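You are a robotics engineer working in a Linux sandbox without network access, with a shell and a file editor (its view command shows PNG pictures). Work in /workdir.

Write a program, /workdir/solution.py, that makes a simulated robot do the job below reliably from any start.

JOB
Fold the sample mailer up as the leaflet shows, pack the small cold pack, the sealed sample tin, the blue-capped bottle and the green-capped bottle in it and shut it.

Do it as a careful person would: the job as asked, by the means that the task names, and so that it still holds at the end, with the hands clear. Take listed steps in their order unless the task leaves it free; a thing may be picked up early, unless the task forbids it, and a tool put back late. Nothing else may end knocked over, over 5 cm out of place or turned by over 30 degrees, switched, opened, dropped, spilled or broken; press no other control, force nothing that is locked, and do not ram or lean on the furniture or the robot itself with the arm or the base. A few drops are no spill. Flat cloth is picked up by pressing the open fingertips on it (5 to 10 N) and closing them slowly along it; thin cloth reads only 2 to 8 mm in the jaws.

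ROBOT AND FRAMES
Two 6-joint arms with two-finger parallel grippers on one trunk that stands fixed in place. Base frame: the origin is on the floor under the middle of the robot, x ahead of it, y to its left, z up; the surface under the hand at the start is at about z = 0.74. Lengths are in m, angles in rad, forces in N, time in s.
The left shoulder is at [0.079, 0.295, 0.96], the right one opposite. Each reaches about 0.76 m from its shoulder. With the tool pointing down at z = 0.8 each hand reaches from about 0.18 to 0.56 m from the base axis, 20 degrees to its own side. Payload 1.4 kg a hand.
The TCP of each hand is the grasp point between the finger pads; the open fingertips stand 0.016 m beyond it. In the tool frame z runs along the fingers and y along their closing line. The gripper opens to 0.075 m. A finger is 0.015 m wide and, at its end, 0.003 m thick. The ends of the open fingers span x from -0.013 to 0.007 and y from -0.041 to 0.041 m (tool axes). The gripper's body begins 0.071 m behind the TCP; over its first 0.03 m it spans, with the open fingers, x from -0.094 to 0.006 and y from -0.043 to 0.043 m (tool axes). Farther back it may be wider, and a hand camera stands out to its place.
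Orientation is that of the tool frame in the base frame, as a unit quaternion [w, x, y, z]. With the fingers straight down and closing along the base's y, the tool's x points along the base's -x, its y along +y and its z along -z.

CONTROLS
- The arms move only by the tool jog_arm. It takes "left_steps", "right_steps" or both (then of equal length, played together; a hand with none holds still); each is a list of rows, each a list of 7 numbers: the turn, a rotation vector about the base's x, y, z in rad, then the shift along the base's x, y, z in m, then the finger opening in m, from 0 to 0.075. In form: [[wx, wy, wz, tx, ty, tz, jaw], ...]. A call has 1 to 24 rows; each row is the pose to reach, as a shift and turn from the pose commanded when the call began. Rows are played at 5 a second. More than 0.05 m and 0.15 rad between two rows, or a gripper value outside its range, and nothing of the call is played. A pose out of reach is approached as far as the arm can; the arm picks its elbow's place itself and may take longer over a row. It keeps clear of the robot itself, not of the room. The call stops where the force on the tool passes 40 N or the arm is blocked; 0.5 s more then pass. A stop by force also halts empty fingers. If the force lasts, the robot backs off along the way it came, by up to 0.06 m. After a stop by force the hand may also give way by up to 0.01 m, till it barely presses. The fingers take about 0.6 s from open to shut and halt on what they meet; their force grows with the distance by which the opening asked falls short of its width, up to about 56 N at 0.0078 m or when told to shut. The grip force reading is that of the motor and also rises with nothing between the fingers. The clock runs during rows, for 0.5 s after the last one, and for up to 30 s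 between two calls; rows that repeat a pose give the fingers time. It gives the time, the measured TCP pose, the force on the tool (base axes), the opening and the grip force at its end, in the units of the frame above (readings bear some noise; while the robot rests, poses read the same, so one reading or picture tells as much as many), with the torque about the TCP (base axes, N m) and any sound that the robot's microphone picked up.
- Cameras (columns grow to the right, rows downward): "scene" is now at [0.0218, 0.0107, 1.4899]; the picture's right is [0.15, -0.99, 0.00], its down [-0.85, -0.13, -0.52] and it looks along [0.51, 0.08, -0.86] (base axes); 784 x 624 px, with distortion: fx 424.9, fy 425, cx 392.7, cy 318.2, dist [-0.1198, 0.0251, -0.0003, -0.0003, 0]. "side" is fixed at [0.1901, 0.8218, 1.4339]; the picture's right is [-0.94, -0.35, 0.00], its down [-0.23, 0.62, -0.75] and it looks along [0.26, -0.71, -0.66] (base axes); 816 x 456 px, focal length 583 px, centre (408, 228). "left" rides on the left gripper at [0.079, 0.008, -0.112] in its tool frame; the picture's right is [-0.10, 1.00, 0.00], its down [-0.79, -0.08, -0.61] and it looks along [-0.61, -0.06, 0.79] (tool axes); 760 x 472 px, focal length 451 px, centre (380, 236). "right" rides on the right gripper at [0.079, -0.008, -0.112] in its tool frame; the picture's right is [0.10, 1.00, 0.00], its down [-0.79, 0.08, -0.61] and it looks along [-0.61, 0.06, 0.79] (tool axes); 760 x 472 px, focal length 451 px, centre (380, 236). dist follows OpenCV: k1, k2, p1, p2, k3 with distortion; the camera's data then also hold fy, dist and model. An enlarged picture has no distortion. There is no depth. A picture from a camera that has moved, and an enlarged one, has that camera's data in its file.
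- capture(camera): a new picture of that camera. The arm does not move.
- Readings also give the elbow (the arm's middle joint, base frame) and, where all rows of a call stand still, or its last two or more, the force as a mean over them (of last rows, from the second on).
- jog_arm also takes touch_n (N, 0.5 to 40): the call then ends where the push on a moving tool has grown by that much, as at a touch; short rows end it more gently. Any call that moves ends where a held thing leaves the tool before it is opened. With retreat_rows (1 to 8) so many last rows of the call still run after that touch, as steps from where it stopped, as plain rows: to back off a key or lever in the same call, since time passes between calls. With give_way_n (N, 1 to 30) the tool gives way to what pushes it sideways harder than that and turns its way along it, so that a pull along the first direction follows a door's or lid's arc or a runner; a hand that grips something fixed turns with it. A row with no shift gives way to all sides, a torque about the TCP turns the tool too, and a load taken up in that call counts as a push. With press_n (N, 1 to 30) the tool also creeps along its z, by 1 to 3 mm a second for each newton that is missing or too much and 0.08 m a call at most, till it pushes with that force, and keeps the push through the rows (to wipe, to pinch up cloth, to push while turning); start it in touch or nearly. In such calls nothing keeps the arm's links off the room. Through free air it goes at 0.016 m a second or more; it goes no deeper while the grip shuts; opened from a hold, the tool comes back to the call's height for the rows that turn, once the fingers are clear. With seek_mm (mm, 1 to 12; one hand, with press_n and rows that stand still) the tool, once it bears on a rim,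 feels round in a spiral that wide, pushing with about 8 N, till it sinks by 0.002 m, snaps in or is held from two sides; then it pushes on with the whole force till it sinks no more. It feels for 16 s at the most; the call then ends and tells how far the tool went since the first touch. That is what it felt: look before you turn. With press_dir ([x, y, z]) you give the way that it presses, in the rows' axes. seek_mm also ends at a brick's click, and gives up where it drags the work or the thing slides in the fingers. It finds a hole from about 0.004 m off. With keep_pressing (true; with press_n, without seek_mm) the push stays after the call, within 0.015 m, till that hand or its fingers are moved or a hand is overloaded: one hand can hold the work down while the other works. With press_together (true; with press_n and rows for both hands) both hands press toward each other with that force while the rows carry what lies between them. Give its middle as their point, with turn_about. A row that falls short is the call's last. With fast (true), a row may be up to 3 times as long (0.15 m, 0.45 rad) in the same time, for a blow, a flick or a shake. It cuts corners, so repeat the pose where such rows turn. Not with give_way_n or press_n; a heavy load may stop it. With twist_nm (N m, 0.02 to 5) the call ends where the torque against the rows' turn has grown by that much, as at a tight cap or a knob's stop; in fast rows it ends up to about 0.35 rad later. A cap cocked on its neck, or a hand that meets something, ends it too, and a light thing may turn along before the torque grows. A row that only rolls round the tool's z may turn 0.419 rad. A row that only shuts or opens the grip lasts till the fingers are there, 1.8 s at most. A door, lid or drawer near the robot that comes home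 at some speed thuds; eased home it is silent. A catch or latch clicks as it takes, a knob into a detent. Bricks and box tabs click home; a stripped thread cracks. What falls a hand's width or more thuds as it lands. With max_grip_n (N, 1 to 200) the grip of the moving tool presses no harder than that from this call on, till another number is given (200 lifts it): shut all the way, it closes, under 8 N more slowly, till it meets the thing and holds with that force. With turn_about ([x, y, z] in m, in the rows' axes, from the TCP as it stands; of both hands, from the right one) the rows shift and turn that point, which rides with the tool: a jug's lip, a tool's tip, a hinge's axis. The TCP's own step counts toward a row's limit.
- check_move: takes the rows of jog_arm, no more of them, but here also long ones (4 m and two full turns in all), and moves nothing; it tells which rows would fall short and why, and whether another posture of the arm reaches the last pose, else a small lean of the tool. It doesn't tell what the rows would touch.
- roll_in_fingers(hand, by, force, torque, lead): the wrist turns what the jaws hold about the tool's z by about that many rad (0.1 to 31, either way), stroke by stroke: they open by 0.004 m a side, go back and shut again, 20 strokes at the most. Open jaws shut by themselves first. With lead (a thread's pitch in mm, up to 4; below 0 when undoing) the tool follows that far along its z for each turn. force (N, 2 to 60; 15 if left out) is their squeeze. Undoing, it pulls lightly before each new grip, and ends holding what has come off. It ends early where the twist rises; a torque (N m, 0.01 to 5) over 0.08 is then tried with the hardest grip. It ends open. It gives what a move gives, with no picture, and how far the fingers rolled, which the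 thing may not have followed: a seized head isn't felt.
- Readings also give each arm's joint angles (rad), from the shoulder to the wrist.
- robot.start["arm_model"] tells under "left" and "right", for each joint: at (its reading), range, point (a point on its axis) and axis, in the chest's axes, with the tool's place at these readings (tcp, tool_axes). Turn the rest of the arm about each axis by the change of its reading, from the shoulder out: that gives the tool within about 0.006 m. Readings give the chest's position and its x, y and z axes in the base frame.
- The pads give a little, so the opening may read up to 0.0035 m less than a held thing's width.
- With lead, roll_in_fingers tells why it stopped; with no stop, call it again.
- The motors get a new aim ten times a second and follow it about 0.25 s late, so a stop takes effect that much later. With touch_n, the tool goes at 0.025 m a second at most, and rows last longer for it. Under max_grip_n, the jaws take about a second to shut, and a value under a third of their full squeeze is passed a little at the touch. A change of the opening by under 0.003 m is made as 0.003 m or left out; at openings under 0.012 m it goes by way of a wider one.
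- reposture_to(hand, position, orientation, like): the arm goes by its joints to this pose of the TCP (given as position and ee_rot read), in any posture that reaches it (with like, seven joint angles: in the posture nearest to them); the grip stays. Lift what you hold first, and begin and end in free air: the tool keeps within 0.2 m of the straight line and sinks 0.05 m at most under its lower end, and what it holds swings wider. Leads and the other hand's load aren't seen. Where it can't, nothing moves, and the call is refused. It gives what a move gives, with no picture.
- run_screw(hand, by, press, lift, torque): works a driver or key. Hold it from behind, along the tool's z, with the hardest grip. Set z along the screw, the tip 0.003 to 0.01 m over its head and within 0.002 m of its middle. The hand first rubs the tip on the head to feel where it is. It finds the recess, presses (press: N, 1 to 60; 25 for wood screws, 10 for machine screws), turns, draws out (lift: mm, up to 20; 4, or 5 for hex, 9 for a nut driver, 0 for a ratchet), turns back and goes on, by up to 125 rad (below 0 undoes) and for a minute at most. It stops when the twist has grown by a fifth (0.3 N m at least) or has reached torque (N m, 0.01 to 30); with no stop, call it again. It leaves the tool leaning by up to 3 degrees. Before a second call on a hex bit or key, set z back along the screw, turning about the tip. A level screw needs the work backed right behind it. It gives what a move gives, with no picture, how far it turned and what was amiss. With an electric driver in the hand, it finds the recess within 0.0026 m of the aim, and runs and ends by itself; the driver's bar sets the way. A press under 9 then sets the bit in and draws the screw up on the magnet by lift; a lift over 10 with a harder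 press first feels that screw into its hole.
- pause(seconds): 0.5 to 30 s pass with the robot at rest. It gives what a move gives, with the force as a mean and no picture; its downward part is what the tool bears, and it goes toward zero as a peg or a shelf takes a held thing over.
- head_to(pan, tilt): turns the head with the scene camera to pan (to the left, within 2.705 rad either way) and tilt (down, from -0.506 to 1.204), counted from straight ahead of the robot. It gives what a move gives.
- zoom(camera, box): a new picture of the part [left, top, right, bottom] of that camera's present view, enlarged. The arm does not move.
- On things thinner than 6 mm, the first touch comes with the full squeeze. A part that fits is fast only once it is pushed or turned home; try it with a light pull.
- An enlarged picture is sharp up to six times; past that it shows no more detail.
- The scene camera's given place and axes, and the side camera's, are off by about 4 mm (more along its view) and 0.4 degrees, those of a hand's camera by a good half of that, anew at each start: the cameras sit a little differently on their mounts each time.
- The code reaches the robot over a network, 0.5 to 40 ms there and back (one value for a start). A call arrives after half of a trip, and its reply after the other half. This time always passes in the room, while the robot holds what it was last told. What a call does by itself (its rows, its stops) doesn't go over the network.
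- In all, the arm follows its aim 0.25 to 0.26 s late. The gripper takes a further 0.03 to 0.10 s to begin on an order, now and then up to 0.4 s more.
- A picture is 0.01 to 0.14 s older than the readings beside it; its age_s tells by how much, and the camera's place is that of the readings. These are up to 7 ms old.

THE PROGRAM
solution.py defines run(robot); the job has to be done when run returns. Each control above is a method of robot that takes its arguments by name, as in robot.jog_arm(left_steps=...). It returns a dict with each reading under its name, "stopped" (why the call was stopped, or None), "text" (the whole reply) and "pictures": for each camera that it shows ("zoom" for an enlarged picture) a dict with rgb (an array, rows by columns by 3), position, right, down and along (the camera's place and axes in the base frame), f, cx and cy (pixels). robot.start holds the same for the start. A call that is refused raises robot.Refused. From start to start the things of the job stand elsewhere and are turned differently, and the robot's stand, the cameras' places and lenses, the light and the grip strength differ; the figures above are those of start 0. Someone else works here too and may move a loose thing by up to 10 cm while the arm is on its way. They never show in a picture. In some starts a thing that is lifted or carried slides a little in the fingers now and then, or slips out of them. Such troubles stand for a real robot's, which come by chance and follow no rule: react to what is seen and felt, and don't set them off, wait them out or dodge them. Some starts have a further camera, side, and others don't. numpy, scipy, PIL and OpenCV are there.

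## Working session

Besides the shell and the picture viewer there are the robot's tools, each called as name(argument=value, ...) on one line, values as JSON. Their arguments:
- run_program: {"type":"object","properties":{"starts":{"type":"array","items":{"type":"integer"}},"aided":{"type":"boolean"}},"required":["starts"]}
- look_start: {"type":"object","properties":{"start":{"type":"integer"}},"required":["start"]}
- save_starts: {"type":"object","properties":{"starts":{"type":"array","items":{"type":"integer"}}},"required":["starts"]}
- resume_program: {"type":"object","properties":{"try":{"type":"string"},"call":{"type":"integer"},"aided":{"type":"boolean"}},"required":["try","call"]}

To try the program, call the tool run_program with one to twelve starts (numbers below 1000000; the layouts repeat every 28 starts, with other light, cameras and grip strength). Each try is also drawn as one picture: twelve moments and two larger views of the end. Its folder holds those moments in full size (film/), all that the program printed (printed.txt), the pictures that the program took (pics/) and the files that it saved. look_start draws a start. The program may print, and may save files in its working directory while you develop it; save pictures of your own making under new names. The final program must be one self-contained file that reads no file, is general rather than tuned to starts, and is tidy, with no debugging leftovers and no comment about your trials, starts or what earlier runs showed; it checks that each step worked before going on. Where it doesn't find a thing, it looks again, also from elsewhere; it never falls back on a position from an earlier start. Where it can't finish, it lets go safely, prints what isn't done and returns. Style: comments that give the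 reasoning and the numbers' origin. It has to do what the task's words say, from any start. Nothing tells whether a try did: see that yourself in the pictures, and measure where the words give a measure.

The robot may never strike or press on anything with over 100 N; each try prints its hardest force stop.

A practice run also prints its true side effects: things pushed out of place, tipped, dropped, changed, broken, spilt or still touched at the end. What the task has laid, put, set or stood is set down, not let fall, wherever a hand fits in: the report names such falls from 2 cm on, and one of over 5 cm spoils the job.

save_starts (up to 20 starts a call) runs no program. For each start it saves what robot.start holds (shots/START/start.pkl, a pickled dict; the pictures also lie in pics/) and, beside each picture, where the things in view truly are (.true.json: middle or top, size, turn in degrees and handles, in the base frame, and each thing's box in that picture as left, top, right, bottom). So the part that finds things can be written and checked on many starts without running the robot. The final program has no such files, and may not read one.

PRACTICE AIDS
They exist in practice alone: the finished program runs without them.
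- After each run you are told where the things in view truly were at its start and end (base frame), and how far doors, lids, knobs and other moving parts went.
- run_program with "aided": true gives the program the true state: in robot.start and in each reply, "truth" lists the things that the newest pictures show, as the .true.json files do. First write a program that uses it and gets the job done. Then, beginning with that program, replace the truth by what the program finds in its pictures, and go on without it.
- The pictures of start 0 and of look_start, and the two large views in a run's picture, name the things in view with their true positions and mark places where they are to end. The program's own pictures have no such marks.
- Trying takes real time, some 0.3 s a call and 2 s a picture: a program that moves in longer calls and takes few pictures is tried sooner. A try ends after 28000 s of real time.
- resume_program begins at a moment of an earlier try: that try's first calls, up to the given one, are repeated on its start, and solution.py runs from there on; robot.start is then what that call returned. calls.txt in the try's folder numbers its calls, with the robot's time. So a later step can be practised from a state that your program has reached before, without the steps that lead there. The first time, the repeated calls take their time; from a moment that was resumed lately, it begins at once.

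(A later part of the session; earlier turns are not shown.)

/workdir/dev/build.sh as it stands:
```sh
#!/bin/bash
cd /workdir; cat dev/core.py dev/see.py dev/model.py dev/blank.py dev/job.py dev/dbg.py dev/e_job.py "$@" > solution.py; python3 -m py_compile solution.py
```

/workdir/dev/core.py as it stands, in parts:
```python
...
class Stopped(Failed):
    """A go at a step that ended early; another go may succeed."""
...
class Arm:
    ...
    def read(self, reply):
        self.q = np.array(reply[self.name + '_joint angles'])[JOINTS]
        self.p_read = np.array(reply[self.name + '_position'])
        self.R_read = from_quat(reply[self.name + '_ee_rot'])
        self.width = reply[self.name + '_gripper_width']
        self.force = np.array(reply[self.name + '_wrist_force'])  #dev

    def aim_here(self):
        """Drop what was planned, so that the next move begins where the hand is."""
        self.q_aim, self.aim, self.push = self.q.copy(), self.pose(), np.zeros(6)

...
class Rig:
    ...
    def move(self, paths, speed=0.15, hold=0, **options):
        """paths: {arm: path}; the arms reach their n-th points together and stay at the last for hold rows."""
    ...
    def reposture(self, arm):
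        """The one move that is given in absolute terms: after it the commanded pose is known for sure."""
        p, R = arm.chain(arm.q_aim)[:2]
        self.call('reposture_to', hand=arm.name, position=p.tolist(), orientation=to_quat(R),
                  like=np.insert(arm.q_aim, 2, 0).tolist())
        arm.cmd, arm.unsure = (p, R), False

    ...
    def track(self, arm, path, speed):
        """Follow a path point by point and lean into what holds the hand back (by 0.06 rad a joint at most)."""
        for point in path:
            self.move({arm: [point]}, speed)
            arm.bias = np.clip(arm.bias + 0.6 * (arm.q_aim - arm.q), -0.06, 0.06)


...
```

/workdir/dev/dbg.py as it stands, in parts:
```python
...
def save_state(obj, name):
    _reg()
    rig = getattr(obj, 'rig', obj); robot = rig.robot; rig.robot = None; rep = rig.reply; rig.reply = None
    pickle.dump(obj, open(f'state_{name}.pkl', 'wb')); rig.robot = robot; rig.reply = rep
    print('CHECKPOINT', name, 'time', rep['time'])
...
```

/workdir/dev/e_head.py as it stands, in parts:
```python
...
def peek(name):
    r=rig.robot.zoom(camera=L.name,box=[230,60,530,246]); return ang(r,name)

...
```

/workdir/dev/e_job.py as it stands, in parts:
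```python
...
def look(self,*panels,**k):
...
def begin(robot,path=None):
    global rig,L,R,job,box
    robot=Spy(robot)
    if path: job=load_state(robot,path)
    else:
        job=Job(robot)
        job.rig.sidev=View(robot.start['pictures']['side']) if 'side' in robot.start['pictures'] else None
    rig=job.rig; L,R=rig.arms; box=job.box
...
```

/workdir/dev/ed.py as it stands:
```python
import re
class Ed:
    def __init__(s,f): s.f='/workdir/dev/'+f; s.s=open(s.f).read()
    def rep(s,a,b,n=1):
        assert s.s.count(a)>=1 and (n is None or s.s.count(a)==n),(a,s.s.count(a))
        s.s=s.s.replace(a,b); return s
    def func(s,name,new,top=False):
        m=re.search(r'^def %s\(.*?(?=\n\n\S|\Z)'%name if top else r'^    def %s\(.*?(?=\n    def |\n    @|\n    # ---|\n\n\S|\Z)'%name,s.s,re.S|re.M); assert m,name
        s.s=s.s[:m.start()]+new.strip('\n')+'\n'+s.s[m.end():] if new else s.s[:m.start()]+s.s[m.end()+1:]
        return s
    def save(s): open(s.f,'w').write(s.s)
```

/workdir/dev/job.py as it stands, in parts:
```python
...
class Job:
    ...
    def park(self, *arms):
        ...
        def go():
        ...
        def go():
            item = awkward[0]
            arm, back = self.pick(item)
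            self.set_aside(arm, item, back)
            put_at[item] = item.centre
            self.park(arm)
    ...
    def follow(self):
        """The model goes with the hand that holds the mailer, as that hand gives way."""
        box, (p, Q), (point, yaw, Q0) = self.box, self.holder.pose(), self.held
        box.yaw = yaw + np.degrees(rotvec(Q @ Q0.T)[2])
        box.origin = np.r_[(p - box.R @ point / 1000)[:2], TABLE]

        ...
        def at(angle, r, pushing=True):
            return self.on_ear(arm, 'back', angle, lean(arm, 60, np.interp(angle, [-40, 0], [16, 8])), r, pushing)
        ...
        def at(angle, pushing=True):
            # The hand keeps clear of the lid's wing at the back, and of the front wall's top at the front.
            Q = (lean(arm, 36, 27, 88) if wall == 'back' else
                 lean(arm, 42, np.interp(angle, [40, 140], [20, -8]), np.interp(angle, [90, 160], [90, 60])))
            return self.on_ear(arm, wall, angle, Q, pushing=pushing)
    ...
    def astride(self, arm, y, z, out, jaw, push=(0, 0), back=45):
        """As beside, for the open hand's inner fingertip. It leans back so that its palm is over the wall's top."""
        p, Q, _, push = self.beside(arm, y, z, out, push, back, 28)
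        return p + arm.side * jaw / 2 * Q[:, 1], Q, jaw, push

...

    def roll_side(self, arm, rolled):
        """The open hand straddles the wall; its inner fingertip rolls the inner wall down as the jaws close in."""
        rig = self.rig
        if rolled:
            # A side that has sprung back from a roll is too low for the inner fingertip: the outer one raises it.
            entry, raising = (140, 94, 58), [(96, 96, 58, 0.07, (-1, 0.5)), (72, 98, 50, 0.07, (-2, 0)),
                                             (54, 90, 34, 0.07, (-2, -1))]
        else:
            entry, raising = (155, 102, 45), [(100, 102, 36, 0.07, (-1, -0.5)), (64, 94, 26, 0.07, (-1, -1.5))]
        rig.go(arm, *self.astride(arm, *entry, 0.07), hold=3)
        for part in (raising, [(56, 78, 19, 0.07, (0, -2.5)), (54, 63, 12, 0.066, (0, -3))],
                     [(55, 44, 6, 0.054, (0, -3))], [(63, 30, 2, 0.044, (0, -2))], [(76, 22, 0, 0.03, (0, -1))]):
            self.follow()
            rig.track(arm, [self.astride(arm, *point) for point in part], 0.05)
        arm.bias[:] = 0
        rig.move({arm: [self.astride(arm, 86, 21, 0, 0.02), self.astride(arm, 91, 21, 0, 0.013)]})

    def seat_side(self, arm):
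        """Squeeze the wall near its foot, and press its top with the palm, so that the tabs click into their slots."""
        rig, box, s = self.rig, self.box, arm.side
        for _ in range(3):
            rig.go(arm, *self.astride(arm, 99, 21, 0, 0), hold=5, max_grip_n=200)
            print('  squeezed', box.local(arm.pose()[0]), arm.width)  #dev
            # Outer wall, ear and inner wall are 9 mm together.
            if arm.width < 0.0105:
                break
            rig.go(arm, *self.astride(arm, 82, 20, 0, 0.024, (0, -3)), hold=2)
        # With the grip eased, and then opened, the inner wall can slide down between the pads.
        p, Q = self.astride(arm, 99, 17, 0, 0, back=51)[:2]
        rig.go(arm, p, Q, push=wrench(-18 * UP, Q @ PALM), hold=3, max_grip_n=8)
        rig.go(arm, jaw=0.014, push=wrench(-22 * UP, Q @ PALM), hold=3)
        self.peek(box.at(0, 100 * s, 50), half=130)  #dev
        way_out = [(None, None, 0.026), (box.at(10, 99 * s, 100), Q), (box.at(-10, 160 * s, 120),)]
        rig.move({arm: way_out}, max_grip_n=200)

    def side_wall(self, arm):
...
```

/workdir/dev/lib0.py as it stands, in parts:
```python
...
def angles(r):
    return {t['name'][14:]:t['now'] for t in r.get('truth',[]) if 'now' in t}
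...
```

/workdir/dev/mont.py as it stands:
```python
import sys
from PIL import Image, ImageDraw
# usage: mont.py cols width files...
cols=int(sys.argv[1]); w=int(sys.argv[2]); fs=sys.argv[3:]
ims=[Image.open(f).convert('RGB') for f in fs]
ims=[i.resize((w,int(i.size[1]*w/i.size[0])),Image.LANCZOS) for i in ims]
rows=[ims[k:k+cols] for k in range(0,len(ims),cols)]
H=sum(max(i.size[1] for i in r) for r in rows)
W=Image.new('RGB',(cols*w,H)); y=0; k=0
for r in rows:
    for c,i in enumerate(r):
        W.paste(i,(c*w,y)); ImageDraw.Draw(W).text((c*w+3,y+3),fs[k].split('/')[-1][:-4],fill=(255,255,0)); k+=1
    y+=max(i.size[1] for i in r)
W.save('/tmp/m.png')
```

```bash
cd /workdir; for d in runs/082_start*; do echo "## $d"; grep -E "RETREAT|stopped|reply: (?!heard)|aside|lies|regrasp|placed|lowered|picked|found" $d/log.txt | cut -c1-110 | awk '{printf "%s |", $0} /lies|aside/{print ""}'; done
```

```text
## runs/082_start15
  found green-capped bottle [1.875 5.25  0.   ] 91 (91, 28) |  picked 0.0 [-3.3344  0.1846 -5.5603] |RETREAT |  found cold pack [ 3.    -0.375  0.   ] 143 (-37, 28) |  picked 0.0497 [-1.2123 -2.533   1.3249] |aside cold pack [ 0.5825 -0.3375  0.7481] 0.005 |
  found blue-capped bottle [0.375 0.75  0.   ] 155 (-25, 28) |  picked 0.0255 [4.4741 0.6251 3.03  ] |aside blue-capped bottle [0.355  0.445  0.7517] 0.005 |
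  found sample tin [2.625 0.75  0.   ] 0 (6, 28) |  picked 0.0485 [2.4821 0.6073 2.8473] |aside sample tin [ 0.355  -0.4125  0.7499] 0.004 |
  reply: stopped in row 2 (left hand): the held thing left the tool; the commanded pose is now the measured on |  stopped: [(array([ 0.59,  0.58,  2.13, -0.28,  1.97,  0.43]), array([ 0.1, -0.3,  0.1]))] |  reply: stopped in row 2 (right hand): the held thing left the tool; the commanded pose is now the measured o |  stopped: [(array([ 0.6 ,  0.57,  2.17, -0.36,  1.98,  0.43]), array([-0.7, -0.3,  0. ]))] |  found cold pack [5.625 2.25  0.   ] -4 (-4, 28) |  picked 0.0497 [-1.2367  0.1789 -1.2596] |  lowered [  1.5564 -25.5341   8.2085] [  4.  -24.   11.1] 0.0497 |  placed [  9.9913 -23.5241  11.7015] 0.0497 28 |  lies cold pack [  6.5 -24.    0. ] -35 48 |
  found sample tin [ 2.625 -1.125  0.   ] 0 (-20, 28) |  picked 0.0488 [-0.6815  0.6336 -1.2482] |  lowered [ 2.8734 36.258  14.6037] [ 4.  35.  12.9] 0.0488 |  placed [ 8.1087 27.2487 15.062 ] 0.0488 28 |  lies sample tin [ 8.8 28.1  0. ] -15 52 |
  found blue-capped bottle [0.    2.625 0.   ] 206 (25, 28) |  picked 0.0255 [-0.2912 -2.2012  1.7057] |  lowered [  1.3077 -76.0935  21.5191] [  4.  -73.   20.7] 0.0255 |  placed [  9.2636 -67.9214  22.0794] 0.0255 28 |  lies blue-capped bottle [ 13.2 -66.7 177. ] -24 81 |
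  found green-capped bottle [ 1.5   -3.375  0.   ] 88 (-72, 28) |  picked 0.0255 [ 1.1029 -2.0968 -0.4842] |  lowered [ 5.4524 74.147  26.376 ] [ 4.  73.  24.7] 0.0255 |  placed [10.5178 65.7079 28.3932] 0.0255 28 |  lies green-capped bottle [ 8.4 67.   0. ] -29 79 |
## runs/082_start23
  found green-capped bottle [0.375 0.75  0.   ] 65 (65, 28) |  picked 0.0256 [-2.2561  0.1049 -3.0547] |aside green-capped bottle [0.4225 0.455  0.7517] 0.005 |
  found cold pack [2.625 3.75  0.   ] 18 (18, 28) |  picked 0.0496 [ 2.9543  2.0481 -0.1806] |aside cold pack [ 0.5825 -0.315   0.7481] 0.005 |
  found sample tin [0.  1.5 0. ] 0 (1, -2) |  picked 0.0486 [-0.5212 -0.6447 -1.3374] |aside sample tin [ 0.34   -0.4     0.7499] 0.005 |
  found blue-capped bottle [-0.375  0.     0.   ] 322 (-38, -2) |  picked 0.0256 [-4.503   1.4129 -3.2881] |aside blue-capped bottle [0.3375 0.49   0.7517] 0.003 |
  reply: stopped in row 2 (right hand): the held thing left the tool; the commanded pose is now the measured o |  stopped: [(array([ 0.59,  0.57,  2.2 , -0.32,  1.96,  0.38]), array([-1.2, -0.5,  1.1]))] |  found cold pack [4.125 2.25  0.   ] -2 (-2, 28) |  picked 0.0496 [-0.1502 -0.5743  0.6037] |  lowered [  4.8201 -24.5378  11.2575] [  4.  -24.   11.1] 0.0496 |  placed [  6.7875 -25.4137  11.0148] 0.0496 28 |  lies cold pack [  2. -25.   0.] -40 50 |
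  found sample tin [0.75  1.875 0.   ] 0 (-19, 14) |  picked 0.0489 [-1.8112  4.3911  0.6352] |  lowered [ 3.0889 34.2435 16.0127] [ 4.  35.  16.9] 0.0489 |  placed [ 8.4352 28.0131 18.7458] 0.0489 22 |  lies sample tin [10.6 29.   0. ] -13 53 |
  found blue-capped bottle [-3.  0.  0.] 34 (34, 28) |  picked 0.0255 [2.9852 1.2758 3.3332] |  lowered [  4.2057 -72.6546  21.7059] [  4.  -73.   20.7] 0.0255 |  placed [  7.831  -67.8804  19.7185] 0.0255 28 |  lies blue-capped bottle [  5.4 -64.7  -1.5] -32 78 |
  found green-capped bottle [0.375 2.25  0.   ] 22 (22, 28) |  picked 0.0256 [2.3784 0.9164 3.3724] |  lowered [ 4.2356 72.471  25.2989] [ 4.  73.  24.7] 0.0256 |  placed [ 9.74   66.2999 29.2368] 0.0256 28 |  lies green-capped bottle [  5.3  69.1 180. ] -32 82 |
  reply: stopped in row 2 (right hand): the held thing left the tool; the commanded pose is now the measured o |  stopped: [(array([ 0.81,  0.37,  2.22, -0.17,  1.55, -0.99]), array([-0.9, -0.5,  0.7]))] |## runs/082_start24
  found cold pack [0. 3. 0.] 16 (17, 28) |  picked 0.0496 [-0.1218 -0.934   0.1736] |aside cold pack [ 0.5825 -0.29    0.7481] 0.005 |
  found blue-capped bottle [-0.375 -2.625  0.   ] 278 (-83, 28) |  picked 0.0255 [-1.8992  0.6051 -2.5812] |aside blue-capped bottle [0.585  0.2625 0.7517] 0.005 |
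  reply: stopped in row 7 (left hand): the held thing left the tool; the commanded pose is now the measured on |  stopped: [(array([ 0.02,  0.47,  1.99,  0.24,  1.26, -0.64]), array([-1.9, -0.3,  0.2]))] |RETREAT |  found blue-capped bottle [-1.875 -0.375  0.   ] 342 (-18, 28) |  picked 0.0255 [-0.6481 -2.5003  2.2273] |aside blue-capped bottle [0.585  0.275  0.7517] 0.005 |
  found green-capped bottle [ 1.5 -3.   0. ] 93 (-87, 28) |  picked 0.0255 [-1.4249  0.2779 -1.867 ] |aside green-capped bottle [0.585  0.3725 0.7517] 0.005 |
  found cold pack [1.875 1.5   0.   ] 1 (1, 28) |  picked 0.0496 [0.8578 0.075  0.0303] |  lowered [  1.3508 -23.4256  10.9437] [  4.  -24.   11.1] 0.0496 |  placed [ 11.8105 -22.3405  15.6084] 0.0496 28 |  lies cold pack [  9.1 -23.7   0.8] -33 49 |
  found sample tin [ 2.25 -1.5   0.  ] 0 (-23, 28) |  picked 0.0488 [-0.3491  1.4026 -1.2007] |  lowered [ 3.6238 34.7308 13.7415] [ 4.  35.  12.9] 0.0488 |  placed [ 6.2146 27.8741 11.7285] 0.0488 28 |  lies sample tin [ 6.8 28.3  0. ] -17 52 |
  found blue-capped bottle [ 3.  -1.5  0. ] -2 (-2, 28) |  picked 0.0255 [1.9564 3.2245 2.6421] |  lowered [  3.0268 -73.1866  20.4504] [  4.  -73.   20.7] 0.0255 |  placed [  8.4728 -69.3361  24.7384] 0.0255 28 |  lies blue-capped bottle [  4.5 -66.9  -0.8] -33 80 |
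  found green-capped bottle [ 3.75 -1.5   0.  ] 188 (8, 28) |  picked 0.0255 [-2.6573 -0.8726 -3.6647] |  lowered [ 3.8911 72.1456 23.6464] [ 4.  73.  24.7] 0.0255 |  placed [ 7.8052 68.7499 25.5361] 0.0255 28 |  lies green-capped bottle [  9.   68.2 180. ] -28 81 |
## runs/082_start301
  found blue-capped bottle [0.375 0.75  0.   ] 127 (-53, 28) |  picked 0.0257 [ 1.1365 -0.0975  2.0661] |  reply: stopped in row 2 (left hand): the held thing left the tool; the commanded pose is now the measured on |  stopped: [(array([ 0.03,  0.23,  2.34,  0.25,  1.2 , -0.86]), array([ 0.9,  0. , -1.4]))] |RETREAT |  found blue-capped bottle [0.    1.125 0.   ] 113 (-67, 28) |  picked 0.0257 [-2.8799 -0.2592  0.1821] |aside blue-capped bottle [0.585  0.2725 0.7517] 0.005 |
  found green-capped bottle [-1.125  0.     0.   ] 314 (-46, 28) |  picked 0.0257 [2.6335 0.4185 4.6928] |aside green-capped bottle [0.6025 0.3575 0.7517] -0.001 |
  reply: stopped in row 2 (left hand): the held thing left the tool; the commanded pose is now the measured on |  stopped: [(array([ 0.59,  0.58,  2.16, -0.31,  1.99,  0.43]), array([-1.2,  1.1, -0.3]))] |  reply: stopped in row 2 (right hand): the held thing left the tool; the commanded pose is now the measured o |  stopped: [(array([ 0.61,  0.56,  2.17, -0.31,  1.97,  0.41]), array([ 0.5, -0.7, -0.1]))] |  found cold pack [-1.125  3.375  0.   ] 64 (64, 28) |  picked 0.0497 [ 3.5327 -1.7481  3.9141] |  lowered [  3.4355 -23.0055  12.5705] [  4.  -24.   11.1] 0.0497 |  placed [  9.9985 -20.9337  12.8931] 0.0497 28 |  lies cold pack [  9.9 -21.    0.8] -32 46 |
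  found sample tin [0. 0. 0.] 0 (-19, 22) |  picked 0.0486 [-2.8099  0.979  -2.2515] |  lowered [ 4.8981 36.1248 14.6734] [ 4.  35.  12.9] 0.0486 |  placed [ 6.4409 28.9516 14.3309] 0.0486 22 |  lies sample tin [11.4 29.7  0. ] -13 54 |
  found blue-capped bottle [2.625 1.5   0.   ] 177 (-3, 28) |  picked 0.0257 [ 7.5415 -1.4756  4.6597] |  lowered [  3.7531 -73.7388  21.4302] [  4.  -73.   20.7] 0.0257 |  placed [  8.1659 -67.8128  21.9509] 0.0257 28 |  lies blue-capped bottle [ -1.4 -64.2  -0.8] -39 77 |
  found green-capped bottle [2.25 1.5  0.  ] 6 (6, 28) |  picked 0.0257 [2.013  0.6564 4.3946] |  lowered [ 1.4057 70.7632 22.0716] [ 4.  73.  24.7] 0.0257 |  placed [ 8.3242 67.75   27.9654] 0.0257 28 |  lies green-capped bottle [ 3.8 69.1  0. ] -33 82 |
  reply: stopped in row 2 (right hand): the held thing left the tool; the commanded pose is now the measured o |  stopped: [(array([ 0.81,  0.39,  2.18, -0.16,  1.54, -0.97]), array([-1. , -0.5,  2.2]))] |## runs/082_start305
  found green-capped bottle [-1.125 -1.875  0.   ] 156 (-24, 28) |  picked 0.0257 [ 2.4846 -1.8277  4.1574] |aside green-capped bottle [0.585  0.3325 0.7517] 0.005 |
  found cold pack [-0.75  1.5   0.  ] 70 (70, 28) |  picked 0.0497 [-0.977  -0.4126 -1.9595] |aside cold pack [ 0.5825 -0.3175  0.7481] 0.005 |
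  found blue-capped bottle [ 0. -3.  0.] 70 (70, 28) |  picked 0.0257 [0.4997 0.161  0.7098] |aside blue-capped bottle [0.4225 0.455  0.7517] 0.005 |
  found sample tin [-1.125  1.125  0.   ] 0 (25, -2) |  picked 0.0483 [ 0.4896  2.2217 -0.9394] |aside sample tin [ 0.34   -0.4     0.7499] 0.005 |
  found cold pack [1.875 0.75  0.   ] -3 (-3, 28) |  picked 0.0497 [ 0.5145 -0.0838  0.2704] |  lowered [  1.9596 -22.268   11.3123] [  4.  -24.   11.1] 0.0497 |  placed [ 12.0586 -21.5358  15.5456] 0.0497 28 |  lies cold pack [  9.1 -22.1   1.5] -34 48 |
  found sample tin [-0.75  0.75  0.  ] 0 (-20, 14) |  picked 0.0486 [-5.8235  1.5627 -2.3621] |  lowered [ 3.1725 33.6335 16.5337] [ 4.  35.  16.9] 0.0486 |  placed [ 7.6421 26.4032 17.5293] 0.0486 22 |  lies sample tin [15.1 27.5  0. ] -9 52 |
  found blue-capped bottle [-0.75   0.375  0.   ] 22 (23, 28) |  picked 0.0257 [6.7642 2.5244 6.0008] |  reply: stopped in row 6 (left hand): the held thing left the tool; the commanded pose is now the measured on |  stopped: [(array([0.03, 0.31, 2.23, 0.12, 1.61, 0.15]), array([ 1.5,  0.4, -0.5]))] |RETREAT |  found blue-capped bottle [-1.125  0.     0.   ] 21 (21, 28) |  picked 0.0254 [ 0.7711 -0.1709  1.5047] |  lowered [  4.048  -74.1552  22.9121] [  4.  -73.   20.7] 0.0254 |  placed [  7.5324 -67.9768  24.2801] 0.0254 28 |  lies blue-capped bottle [  6.2 -67.  181.5] -31 80 |
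  found green-capped bottle [-2.25  0.    0.  ] 184 (4, 28) |  picked 0.0257 [-1.9665  1.1091 -0.807 ] |  lowered [ 3.6151 74.9119 24.0646] [ 4.  73.  24.7] 0.0257 |  placed [ 8.3011 66.7978 24.9902] 0.0257 28 |  lies green-capped bottle [ 12.6  68.7 181.5] -25 82 |
  reply: stopped in row 2 (right hand): the held thing left the tool; the commanded pose is now the measured o |  stopped: [(array([ 0.85,  0.35,  2.23, -0.19,  1.62, -0.87]), array([0.5, 0.3, 2.6]))] |## runs/082_start400
  found sample tin [ 1.5   -0.375  0.   ] 0 (6, 28) |  picked 0.0485 [ 0.4059 -0.3018  1.0791] |aside sample tin [ 0.5925 -0.4075  0.7499] 0.004 |
  found cold pack [0.    1.875 0.   ] -5 (-5, 38) |  picked 0.0498 [ 0.6024 -1.379  -0.0852] |aside cold pack [ 0.6075 -0.31    0.7481] -0.0 |
  found cold pack [-1.125  0.375  0.   ] -2 (-2, 28) |  picked 0.0498 [-0.1886 -0.6171  1.3933] |  lowered [  4.9747 -26.1507  11.8838] [  4.  -24.   11.1] 0.0498 |  placed [ 11.3773 -22.8591  15.2682] 0.0495 28 |  lies cold pack [ 11.  -21.8   0. ] -31 46 |
  found sample tin [1.125 0.    0.   ] 0 (-11, 28) |  picked 0.0485 [-0.1514  0.2208 -2.7922] |  lowered [ 4.5361 34.93   13.1321] [ 4.  35.  12.9] 0.0485 |  placed [ 9.0944 28.1729 15.47  ] 0.0485 28 |  lies sample tin [ 9.1 30.9  0. ] -15 55 |
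  found blue-capped bottle [-2.25  0.    0.  ] 19 (19, 28) |  picked 0.0255 [1.0983 0.3233 2.3995] |  lowered [  3.7231 -73.608   22.8054] [  4.  -73.   20.7] 0.0255 |  placed [  7.577  -68.9069  21.4348] 0.0255 28 |  lies blue-capped bottle [  9.1 -64.   -1.5] -28 77 |
  found green-capped bottle [-2.25  0.    0.  ] 196 (16, 28) |  picked 0.0255 [ 2.1006 -0.7109 -0.7784] |  lowered [ 2.6883 73.2258 24.1836] [ 4.  73.  24.7] 0.0255 |  placed [11.618  67.1174 26.3399] 0.0255 28 |  lies green-capped bottle [ 13.3  66.9 180. ] -24 79 |
  reply: stopped in row 2 (right hand): the held thing left the tool; the commanded pose is now the measured o |  stopped: [(array([ 0.73,  0.44,  2.12, -0.12,  1.49, -0.96]), array([ 0.2, -0.3,  0. ]))] |grep: warning: ? at start of expression
grep: warning: ? at start of expression
grep: warning: ? at start of expression
grep: warning: ? at start of expression
grep: warning: ? at start of expression
grep: warning: ? at start of expression
```

```bash
cd /workdir; grep CHECKPOINT runs/082_start24/log.txt | tr '\n' ';'; echo; cat > dev/callat.sh <<'EOF'
#!/bin/bash
# callat.sh RUN checkpoint -> last call number at the checkpoint's time
t=$(grep "CHECKPOINT $2 " /workdir/runs/$1/log.txt | awk '{print $4}' | tail -1); awk -v t=$t '$2<=t+0.06{l=$0} END{print l}' /workdir/runs/$1/calls.txt
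EOF
chmod +x dev/callat.sh; for c in lf_ear side_walls pack0 pack1 pack2; do dev/callat.sh 082_start24 $c; done; grep -n -E "zoom|reposture" runs/081_start24/calls.txt | awk -F: '$1>400{print $2}' | tr '\n' ';'; tail -2 runs/081_start24/calls.txt; cat runs/081_start24/printed.txt | tail -5
```

```text
CHECKPOINT survey time 3.8;CHECKPOINT cal_left time 37.7;CHECKPOINT cal_right time 70.5;CHECKPOINT make_room time 187.1;CHECKPOINT turn_blank time 242.4;CHECKPOINT keep_room time 242.4;CHECKPOINT lift_edges time 369.1;CHECKPOINT back_wall time 440.8;CHECKPOINT front_wall time 504.5;CHECKPOINT square_up time 525.9;CHECKPOINT rb_ear time 589.0;CHECKPOINT rf_ear time 631.4;CHECKPOINT lb_ear time 702.9;CHECKPOINT lf_ear time 745.3;CHECKPOINT side_walls time 888.0;CHECKPOINT pack0 time 933.2;CHECKPOINT pack1 time 969.0;CHECKPOINT pack2 time 1014.2;CHECKPOINT pack3 time 1055.2;CHECKPOINT flap time 1093.7;CHECKPOINT left_wing time 1134.1;CHECKPOINT right_wing time 1192.2;CHECKPOINT shut time 1269.0;
377 745.3 s jog_arm
455 888.0 s zoom
486 933.2 s zoom
514 969.0 s zoom
548 1014.2 s jog_arm
405 795.7 s reposture_to;406 795.8 s zoom;409 803.6 s reposture_to;414 811.8 s zoom;444 867.2 s reposture_to;449 877.9 s reposture_to;450 877.9 s zoom;455 886.4 s zoom;496 957.8 s reposture_to;497 957.8 s zoom;528 1014.1 s zoom;559 1069.4 s zoom;590 1124.5 s zoom;595 1137.6 s reposture_to;595 1137.6 s reposture_to
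596 1138.3 s jog_arm
Stopped, because the right side wall does not lock. Not done: lock the side walls; pack the cold pack; pack the sample tin; pack the blue-capped bottle; pack the green-capped bottle; bend the flap; bend the left wing; bend the right wing; shut the lid.
```

```bash
cd /workdir; cat >> dev/e_job.py <<'EOF'
def sync(robot):
    """the checkpoint is of another try on the same start"""
    job.holder=None
    for a in rig.arms:
        a.read(robot.start); a.aim_here(); a.cmd=(a.p_read,a.R_read); a.unsure=True; a.jaw=a.width; a.load=None; a.bias[:]=0; a.lag[:]=0
        rig.reposture(a)
    job.park()
EOF
cat > dev/x1.py <<'EOF'
@guard
def run(robot):
    begin(robot,'/workdir/runs/082_start24/state_lf_ear.pkl'); sync(robot)
    for s in ('left','right'): box.angles.update({s+' outer wall':90,s+' wall top':87,s+' inner wall':93})
    job.look('right outer wall','right wall top','right inner wall')
    job.side_wall(R); save_state(job,'side')
EOF
dev/build.sh dev/x1.py
```

```text
(no output)
```

resume_program(try="runs/081_start24", call=449, aided=true)

```text
start 24: the program ran to its end; ended at 917 s after 27 calls; force stops 1, the hardest at 40 N; side effects: ml box front is still touched; picture: runs/083_start24/film.png
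truly, at the start (base frame, m): sample mailer middle [0.347, -0.057, 0.741], turned -66.0 degrees; small cold pack middle [0.559, -0.291, 0.749], turned -164.0 degrees; sample mailer inside top [0.351, -0.056, 0.743], turned -66.0 degrees; sealed sample tin middle [0.398, -0.446, 0.751], turned -22.0 degrees; blue-capped bottle middle [0.371, 0.261, 0.753], turned -82.0 degrees; green-capped bottle middle [0.524, 0.183, 0.753], turned 93.0 degrees; sample mailer left outer wall middle [0.293, 0.067, 0.741], turned to -0.0 degrees (shut 90.0, open 0.0); sample mailer left back ear middle [0.375, 0.09, 0.741], turned to 0.0 degrees (shut 90.0, open 0.0); sample mailer left wall top middle [0.278, 0.1, 0.741], turned to 0.0 degrees (shut 90.0, open 0.0); sample mailer right inner wall middle [0.43, -0.247, 0.741], turned to 0.0 degrees (shut 90.0, open 0.0); sample mailer right wall top middle [0.415, -0.215, 0.741], turned to 0.0 degrees (shut 90.0, open 0.0); sample mailer left inner wall middle [0.264, 0.132, 0.741], turned to 0.0 degrees (shut 90.0, open 0.0); sample mailer right front ear middle [0.318, -0.205, 0.741], turned to -0.0 degrees (shut 90.0, open 0.0); sample mailer right outer wall middle [0.401, -0.182, 0.741], turned to -0.0 degrees (shut 90.0, open 0.0); sample mailer left front ear middle [0.219, 0.022, 0.741], turned to -0.0 degrees (shut 90.0, open 0.0); sample mailer left lid wing middle [0.458, 0.117, 0.741], turned to 0.0 degrees (shut 90.0, open 0.0)
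truly, at the end (base frame, m): sample mailer middle [0.424, 0.001, 0.742], turned -89.0 degrees; small cold pack middle [0.576, -0.29, 0.749], turned -179.0 degrees; sample mailer inside top [0.428, 0.002, 0.743], turned -89.0 degrees; sealed sample tin middle [0.398, -0.446, 0.751], turned -22.0 degrees; blue-capped bottle middle [0.572, 0.264, 0.753], turned -3.0 degrees; green-capped bottle middle [0.572, 0.359, 0.753], turned -174.0 degrees; sample mailer left front ear middle [0.391, 0.101, 0.773], turned to 89.5 degrees (shut 90.0, open 0.0); sample mailer front wall middle [0.369, 0.001, 0.774], turned to 88.7 degrees (shut 90.0, open 0.0); sample mailer left wall top middle [0.422, 0.102, 0.807], turned to 90.2 degrees (shut 90.0, open 0.0); sample mailer left inner wall middle [0.422, 0.098, 0.775], turned to 89.2 degrees (shut 90.0, open 0.0); sample mailer left outer wall middle [0.422, 0.105, 0.775], turned to 89.6 degrees (shut 90.0, open 0.0); sample mailer left back ear middle [0.452, 0.102, 0.774], turned to 89.5 degrees (shut 90.0, open 0.0); sample mailer back wall middle [0.478, 0.002, 0.775], turned to 89.3 degrees (shut 90.0, open 0.0); sample mailer lid middle [0.495, 0.003, 0.857], turned to -18.2 degrees (shut 90.0, open 0.0); sample mailer left lid wing middle [0.493, 0.118, 0.857], turned to 0.3 degrees (shut 90.0, open 0.0); sample mailer right front ear middle [0.394, -0.099, 0.773], turned to 89.5 degrees (shut 90.0, open 0.0)
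truly, parts that move: sample mailer left outer wall turns from 90 (shut) to 0 (open) degrees: -0 at the start, -0.1 to 90.4 on the way, 89.6 at the end; sample mailer left back ear turns from 90 (shut) to 0 (open) degrees: 0 at the start, -71.8 to 148.3 on the way, 89.5 at the end; sample mailer left wall top turns from 90 (shut) to 0 (open) degrees: 0 at the start, -0.1 to 99.3 on the way, 90.2 at the end; sample mailer right inner wall turns from 90 (shut) to 0 (open) degrees: 0 at the start, -0.1 to 109.1 on the way, 89 at the end; sample mailer right wall top turns from 90 (shut) to 0 (open) degrees: 0 at the start, 0 to 99.4 on the way, 90.4 at the end; sample mailer left inner wall turns from 90 (shut) to 0 (open) degrees: 0 at the start, 0 to 108.7 on the way, 89.2 at the end; sample mailer right front ear turns from 90 (shut) to 0 (open) degrees: -0 at the start, -74.3 to 145 on the way, 89.5 at the end; sample mailer right outer wall turns from 90 (shut) to 0 (open) degrees: -0 at the start, -0 to 90.4 on the way, 89.6 at the end
DONE
```

```bash
cd /workdir; cut -c1-220 runs/083_start24/log.txt; sed -n '432,450p' runs/081_start24/calls.txt | tr '\n' ';'
```

```text
LOOK t880 [0.428 0.   ] 0.3 q0.99 err [ 6 -1] -0.7 F=24/nan BW=88/nan lid=-19/nan ROW=89/90 RWT=87/70 RIW=93/109 | LWT=90
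LOOK t889 [0.429 0.   ] 0.3 q0.98 err [ 6 -1] -0.7 F=24/nan BW=88/88 lid=-19/-18 | FW=88 LIW=89 LWT=90
  squeezed [  33.1174 -100.4345   24.8458] 0.0085
  reply: heard: click, click
   truth  [0.424, 0.002, 0.741] y1.0 t0 FW=88 LFE=90 LIW=89 LOW=90 LWT=90 RBE=90 RFE=90 RIW=89 ROW=90 RWT=90
LOOK t917 [0.43 0.  ] 0.6 q0.98 err [ 6 -1] -0.4 F=24/nan BW=89/89 lid=-18/-18 ROW=89/nan RWT=87/nan RIW=93/nan | FW=89 LIW=89 LWT=90
CHECKPOINT side time 917.4
DONE
432 848.5 s jog_arm;433 849.5 s jog_arm;434 850.4 s jog_arm;435 851.4 s jog_arm;436 852.3 s jog_arm;437 853.3 s jog_arm;438 854.5 s jog_arm;439 855.3 s jog_arm;440 856.6 s jog_arm;441 862.0 s jog_arm;442 864.7 s jog_arm;443 866.5 s jog_arm;444 867.2 s reposture_to;445 868.6 s jog_arm;446 874.0 s jog_arm;447 875.3 s jog_arm;448 877.1 s jog_arm;449 877.9 s reposture_to;450 877.9 s zoom;
```

resume_program(try="runs/081_start24", call=596, aided=true)

```text
start 24: the program ran to its end; ended at 1492 s after 199 calls; force stops 2, the hardest at 40 N; side effects: none; picture: runs/084_start24/film.png
truly, at the start (base frame, m): sample mailer middle [0.347, -0.057, 0.741], turned -66.0 degrees; small cold pack middle [0.559, -0.291, 0.749], turned -164.0 degrees; sample mailer inside top [0.351, -0.056, 0.743], turned -66.0 degrees; sealed sample tin middle [0.398, -0.446, 0.751], turned -22.0 degrees; blue-capped bottle middle [0.371, 0.261, 0.753], turned -82.0 degrees; green-capped bottle middle [0.524, 0.183, 0.753], turned 93.0 degrees; sample mailer left outer wall middle [0.293, 0.067, 0.741], turned to -0.0 degrees (shut 90.0, open 0.0); sample mailer left back ear middle [0.375, 0.09, 0.741], turned to 0.0 degrees (shut 90.0, open 0.0); sample mailer left wall top middle [0.278, 0.1, 0.741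], turned to 0.0 degrees (shut 90.0, open 0.0); sample mailer right inner wall middle [0.43, -0.247, 0.741], turned to 0.0 degrees (shut 90.0, open 0.0); sample mailer right wall top middle [0.415, -0.215, 0.741], turned to 0.0 degrees (shut 90.0, open 0.0); sample mailer left inner wall middle [0.264, 0.132, 0.741], turned to 0.0 degrees (shut 90.0, open 0.0); sample mailer right front ear middle [0.318, -0.205, 0.741], turned to -0.0 degrees (shut 90.0, open 0.0); sample mailer right outer wall middle [0.401, -0.182, 0.741], turned to -0.0 degrees (shut 90.0, open 0.0); sample mailer left front ear middle [0.219, 0.022, 0.741], turned to -0.0 degrees (shut 90.0, open 0.0); sample mailer left lid wing middle [0.458, 0.117, 0.741], turned to 0.0 degrees (shut 90.0, open 0.0)
truly, at the end (base frame, m): sample mailer middle [0.429, 0.036, 0.741], turned -87.0 degrees; small cold pack middle [0.576, -0.29, 0.749], turned -179.0 degrees; sample mailer inside top [0.433, 0.036, 0.743], turned -87.0 degrees; sealed sample tin middle [0.398, -0.446, 0.751], turned -22.0 degrees; blue-capped bottle middle [0.572, 0.264, 0.753], turned -3.0 degrees; green-capped bottle middle [0.572, 0.359, 0.753], turned -174.0 degrees; sample mailer left lid wing middle [0.496, 0.156, 0.856], turned to 0.2 degrees (shut 90.0, open 0.0); sample mailer left wall top middle [0.424, 0.136, 0.807], turned to 89.2 degrees (shut 90.0, open 0.0); sample mailer left front ear middle [0.393, 0.135, 0.773], turned to 89.5 degrees (shut 90.0, open 0.0); sample mailer left outer wall middle [0.424, 0.14, 0.774], turned to 89.6 degrees (shut 90.0, open 0.0); sample mailer left inner wall middle [0.424, 0.132, 0.775], turned to 90.2 degrees (shut 90.0, open 0.0); sample mailer right wall top middle [0.436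, -0.108, 0.796], turned to 32.2 degrees (shut 90.0, open 0.0)
truly, parts that move: sample mailer left outer wall turns from 90 (shut) to 0 (open) degrees: -0 at the start, -0 to 89.6 on the way, 89.6 at the end; sample mailer left back ear turns from 90 (shut) to 0 (open) degrees: 0 at the start, 0 to 0 on the way, 0 at the end; sample mailer left wall top turns from 90 (shut) to 0 (open) degrees: 0 at the start, 0 to 90.3 on the way, 89.2 at the end; sample mailer right inner wall turns from 90 (shut) to 0 (open) degrees: 0 at the start, 0 to 109.9 on the way, 64.7 at the end; sample mailer right wall top turns from 90 (shut) to 0 (open) degrees: 0 at the start, 0 to 80.4 on the way, 32.2 at the end; sample mailer left inner wall turns from 90 (shut) to 0 (open) degrees: 0 at the start, 0 to 90.2 on the way, 90.2 at the end; sample mailer right front ear turns from 90 (shut) to 0 (open) degrees: -0 at the start, -0 to 134.4 on the way, 85.9 at the end; sample mailer right outer wall turns from 90 (shut) to 0 (open) degrees: -0 at the start, -0 to 90.3 on the way, 51.4 at the end
FAILED the right side wall does not lock
```

```bash
cd /workdir; cut -c1-220 runs/084_start24/log.txt; ls runs/084_start24/pics/*.png | tail -20 | xargs -n1 basename | tr '\n' ' '; python3 dev/mont.py 4 450 $(ls runs/084_start24/pics/*zoom.png | tail -12)
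```

```text
LOOK t1141 [0.415 0.002] 2.6 q0.99 err [ 7 -1] -0.4 F=24/nan BW=89/nan lid=-20/nan ROW=12/10 RWT=41/48 RIW=64/58 | LIW=90 RFE=75
LOOK t1150 [0.417 0.002] 2.9 q0.89 err [ 6 -2] -0.1 F=24/nan BW=88/88 lid=-17/-19 | FW=90 LIW=90 RFE=75
  squeezed [ 44.3275 -75.4436  52.6617] 0.0648
  squeezed [ 44.1682 -75.5354  52.5046] 0.0648
  squeezed [ 44.5011 -75.3438  52.8191] 0.0648
  reply: stopped in row 9 (right hand): the arm was blocked; the commanded pose is now the measured one
  stopped: [(array([ 0.65,  0.6 ,  2.26, -0.7 ,  1.93,  0.42]), array([0.7, 0.2, 0.2]))]
RETREAT
LOOK t1224 [0.429 0.038] 7.3 q0.99 err [ 6 -1] -0.7 F=24/nan BW=89/nan lid=-20/nan ROW=49/nan RWT=50/32 RIW=55/nan | LIW=90
LOOK t1241 [ 0.429 -0.   ] -0.0 q0.91 err [ 7 -1] -0.0 F=24/nan BW=89/nan lid=-20/nan | RIW=65 RWT=32
LOOK t1250 [ 0.429 -0.001] 0.3 q0.92 err [ 6 -2] 0.3 F=24/nan BW=89/89 lid=-19/-19 | FW=89 LIW=90 RIW=64
  squeezed [  36.7532 -100.2441   38.8857] 0.0651
  squeezed [  36.8305 -100.2474   39.0349] 0.0651
  squeezed [  36.8604 -100.9152   38.6316] 0.0651
   truth  [0.438, 0.016, 0.742] y3.0 t1 BW=89 FW=88 LIW=90 LOW=90 LWT=89 RBE=88 RIW=71 ROW=38 RWT=53
  reply: stopped in row 14 (right hand): the held thing left the tool; the commanded pose is now the measured one
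  stopped: [(array([ 0.54,  0.09,  2.44, -0.22,  1.96,  0.4 ]), array([ 0.4,  0.1, -0.2]))]
LOOK t1290 [ 0.441 -0.021] 3.8 q0.54 err [14 -2] 4.8 F=31/nan BW=88/89 lid=-20/-19 ROW=27/39 RWT=87/nan RIW=93/nan | FW=91
  squeezed [ 37.1218 -88.3308  41.3872] 0.0651
  squeezed [ 37.5258 -88.2975  42.1957] 0.0651
  squeezed [ 37.958  -87.3564  42.7128] 0.0651
  reply: stopped in row 6 (right hand): the force on the tool passed its limit at 40 N (the readings are from after the stop); the commanded pose is now the measured one
  stopped: [(array([ 0.65,  0.59,  2.24, -0.51,  2.04,  0.48]), array([-0.2, -0.1,  0.2]))]
RETREAT
LOOK t1369 [0.43  0.017] 0.5 q0.99 err [ 6 -2] -0.5 F=24/nan BW=90/nan lid=-20/nan ROW=50/51 RWT=50/32 RIW=55/65 | 
LOOK t1377 [0.428 0.016] 1.0 q0.92 err [ 6 -3] 0.0 F=22/nan BW=89/89 lid=-19/-19 | FW=88 RIW=65
  squeezed [  34.2119 -101.7047   35.0053] 0.0648
  squeezed [  35.0344 -101.4595   35.6222] 0.0648
  squeezed [  35.1881 -101.704    35.4395] 0.0648
  reply: stopped in row 4 (right hand): the held thing left the tool; the commanded pose is now the measured one
  stopped: [(array([ 0.66,  0.62,  2.16, -0.39,  2.06,  0.46]), array([-0.3, -0.3,  1.3]))]
   truth  [0.437, 0.035, 0.743] y3.0 t2 BW=89 FW=88 LIW=90 LOW=90 LWT=89 RBE=88 RIW=72 ROW=43 RWT=50
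LOOK t1417 [0.43  0.016] 1.6 q0.71 err [9 0] 1.6 F=27/nan BW=88/89 lid=-18/-19 ROW=32/39 RWT=87/nan RIW=93/nan | FW=91
  squeezed [ 39.8411 -88.5468  43.0897] 0.0655
  squeezed [ 40.0244 -88.6989  42.8961] 0.0655
  squeezed [ 40.8008 -88.1655  43.7342] 0.0655
  reply: stopped in row 6 (right hand): the force on the tool passed its limit at 40 N (the readings are from after the stop); the commanded pose is now the measured one
  stopped: [(array([ 0.67,  0.62,  2.19, -0.53,  2.04,  0.48]), array([-0.7, -0.4,  0. ]))]
RETREAT
LOOK t1492 [0.436 0.035] 2.6 q0.99 err [ 7 -1] -0.4 F=24/nan BW=90/nan lid=-20/nan ROW=51/nan RWT=50/32 RIW=55/nan | 
FAILED the right side wall does not lock
702_zoom.png 709_zoom.png 714_zoom.png 735_zoom.png 741_zoom.png 742_zoom.png 743_zoom.png 744_zoom.png 745_zoom.png 746_zoom.png 747_zoom.png 748_zoom.png 749_zoom.png 787_zoom.png 792_zoom.png 815_zoom.png 819_zoom.png 820_zoom.png 821_zoom.png 859_zoom.png 
```

View /tmp/m.png

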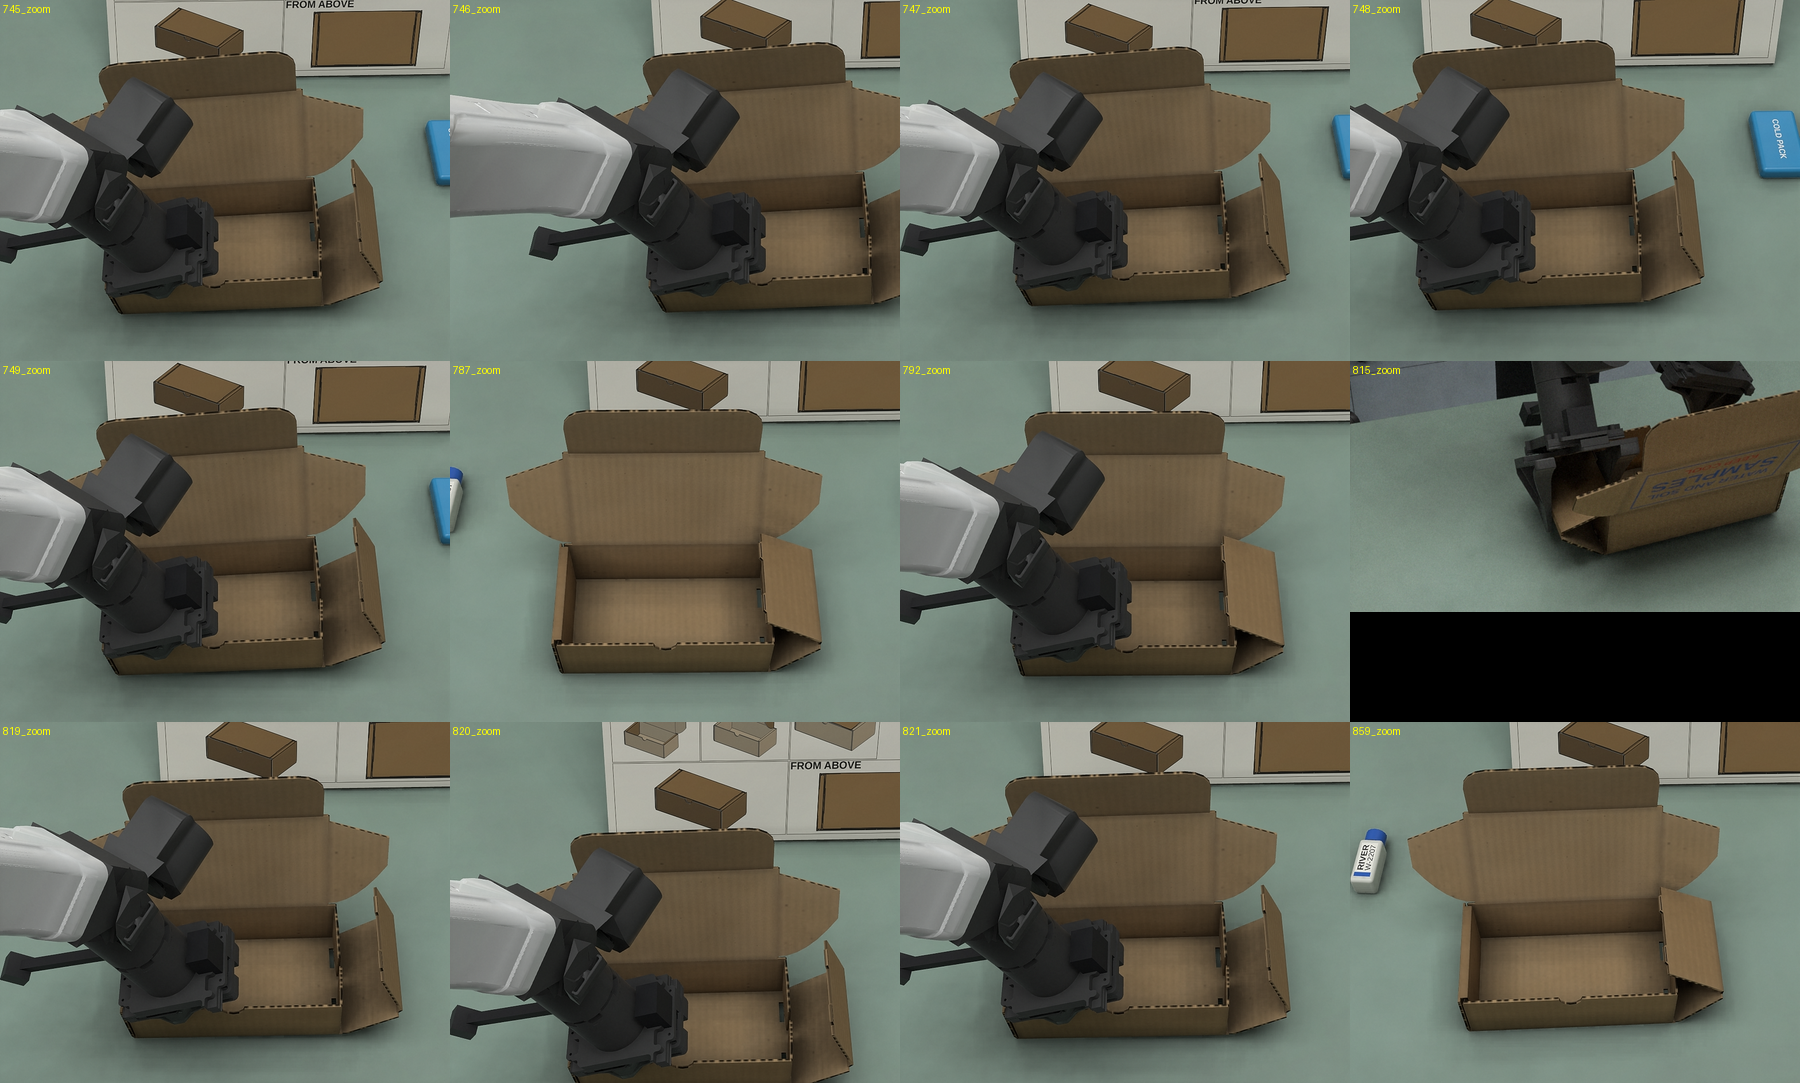

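```bash
cd /workdir; python3 - <<'EOF'
import sys; sys.path.insert(0,'dev')
from ed import Ed
e=Ed('job.py')
e.func('roll_side','''
    def roll_side(self, arm, rolled):
        """The open hand straddles the wall; its inner fingertip rolls the inner wall down as the jaws close in."""
        rig = self.rig
        if rolled:
            # A side that has sprung back from a roll has its edge low down. The outer fingertip raises it first and
            # stays on it (at y = 107), so that the inner one lands on its face.
            entry = 140, 94, 58
            parts = [[(96, 96, 58, 0.07, (-1, 0.5)), (72, 98, 50, 0.07, (-2, 0)), (62, 92, 42, 0.062, (-2, 0))],
                     [(64, 76, 30, 0.05, (-1, -2)), (66, 60, 18, 0.043, (0, -3))], [(70, 44, 8, 0.038, (0, -3))],
                     [(76, 30, 2, 0.032, (0, -2))], [(80, 22, 0, 0.027, (0, -1))]]
        else:
            entry = 155, 102, 45
            parts = [[(100, 102, 36, 0.07, (-1, -0.5)), (64, 94, 26, 0.07, (-1, -1.5))],
                     [(56, 78, 19, 0.07, (0, -2.5)), (54, 63, 12, 0.066, (0, -3))], [(55, 44, 6, 0.054, (0, -3))],
                     [(63, 30, 2, 0.044, (0, -2))], [(76, 22, 0, 0.03, (0, -1))]]
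        rig.go(arm, *self.astride(arm, *entry, 0.07), hold=3)
        for part in parts:
            self.follow()
            rig.track(arm, [self.astride(arm, *point) for point in part], 0.05)
            if rolled: self.peek(self.box.at(0, 100 * arm.side, 50), half=130)  #dev
        arm.bias[:] = 0
        rig.move({arm: [self.astride(arm, 86, 21, 0, 0.02), self.astride(arm, 91, 21, 0, 0.013)]})
''')
e.rep('''            if arm.width < 0.0105:
                break
''','''            if arm.width < 0.0105:
                break
            if arm.width > 0.03:
                raise Stopped('the inner wall has not gone down')
''')
e.save()
EOF
dev/build.sh dev/x1.py
```

```text
(no output)
```

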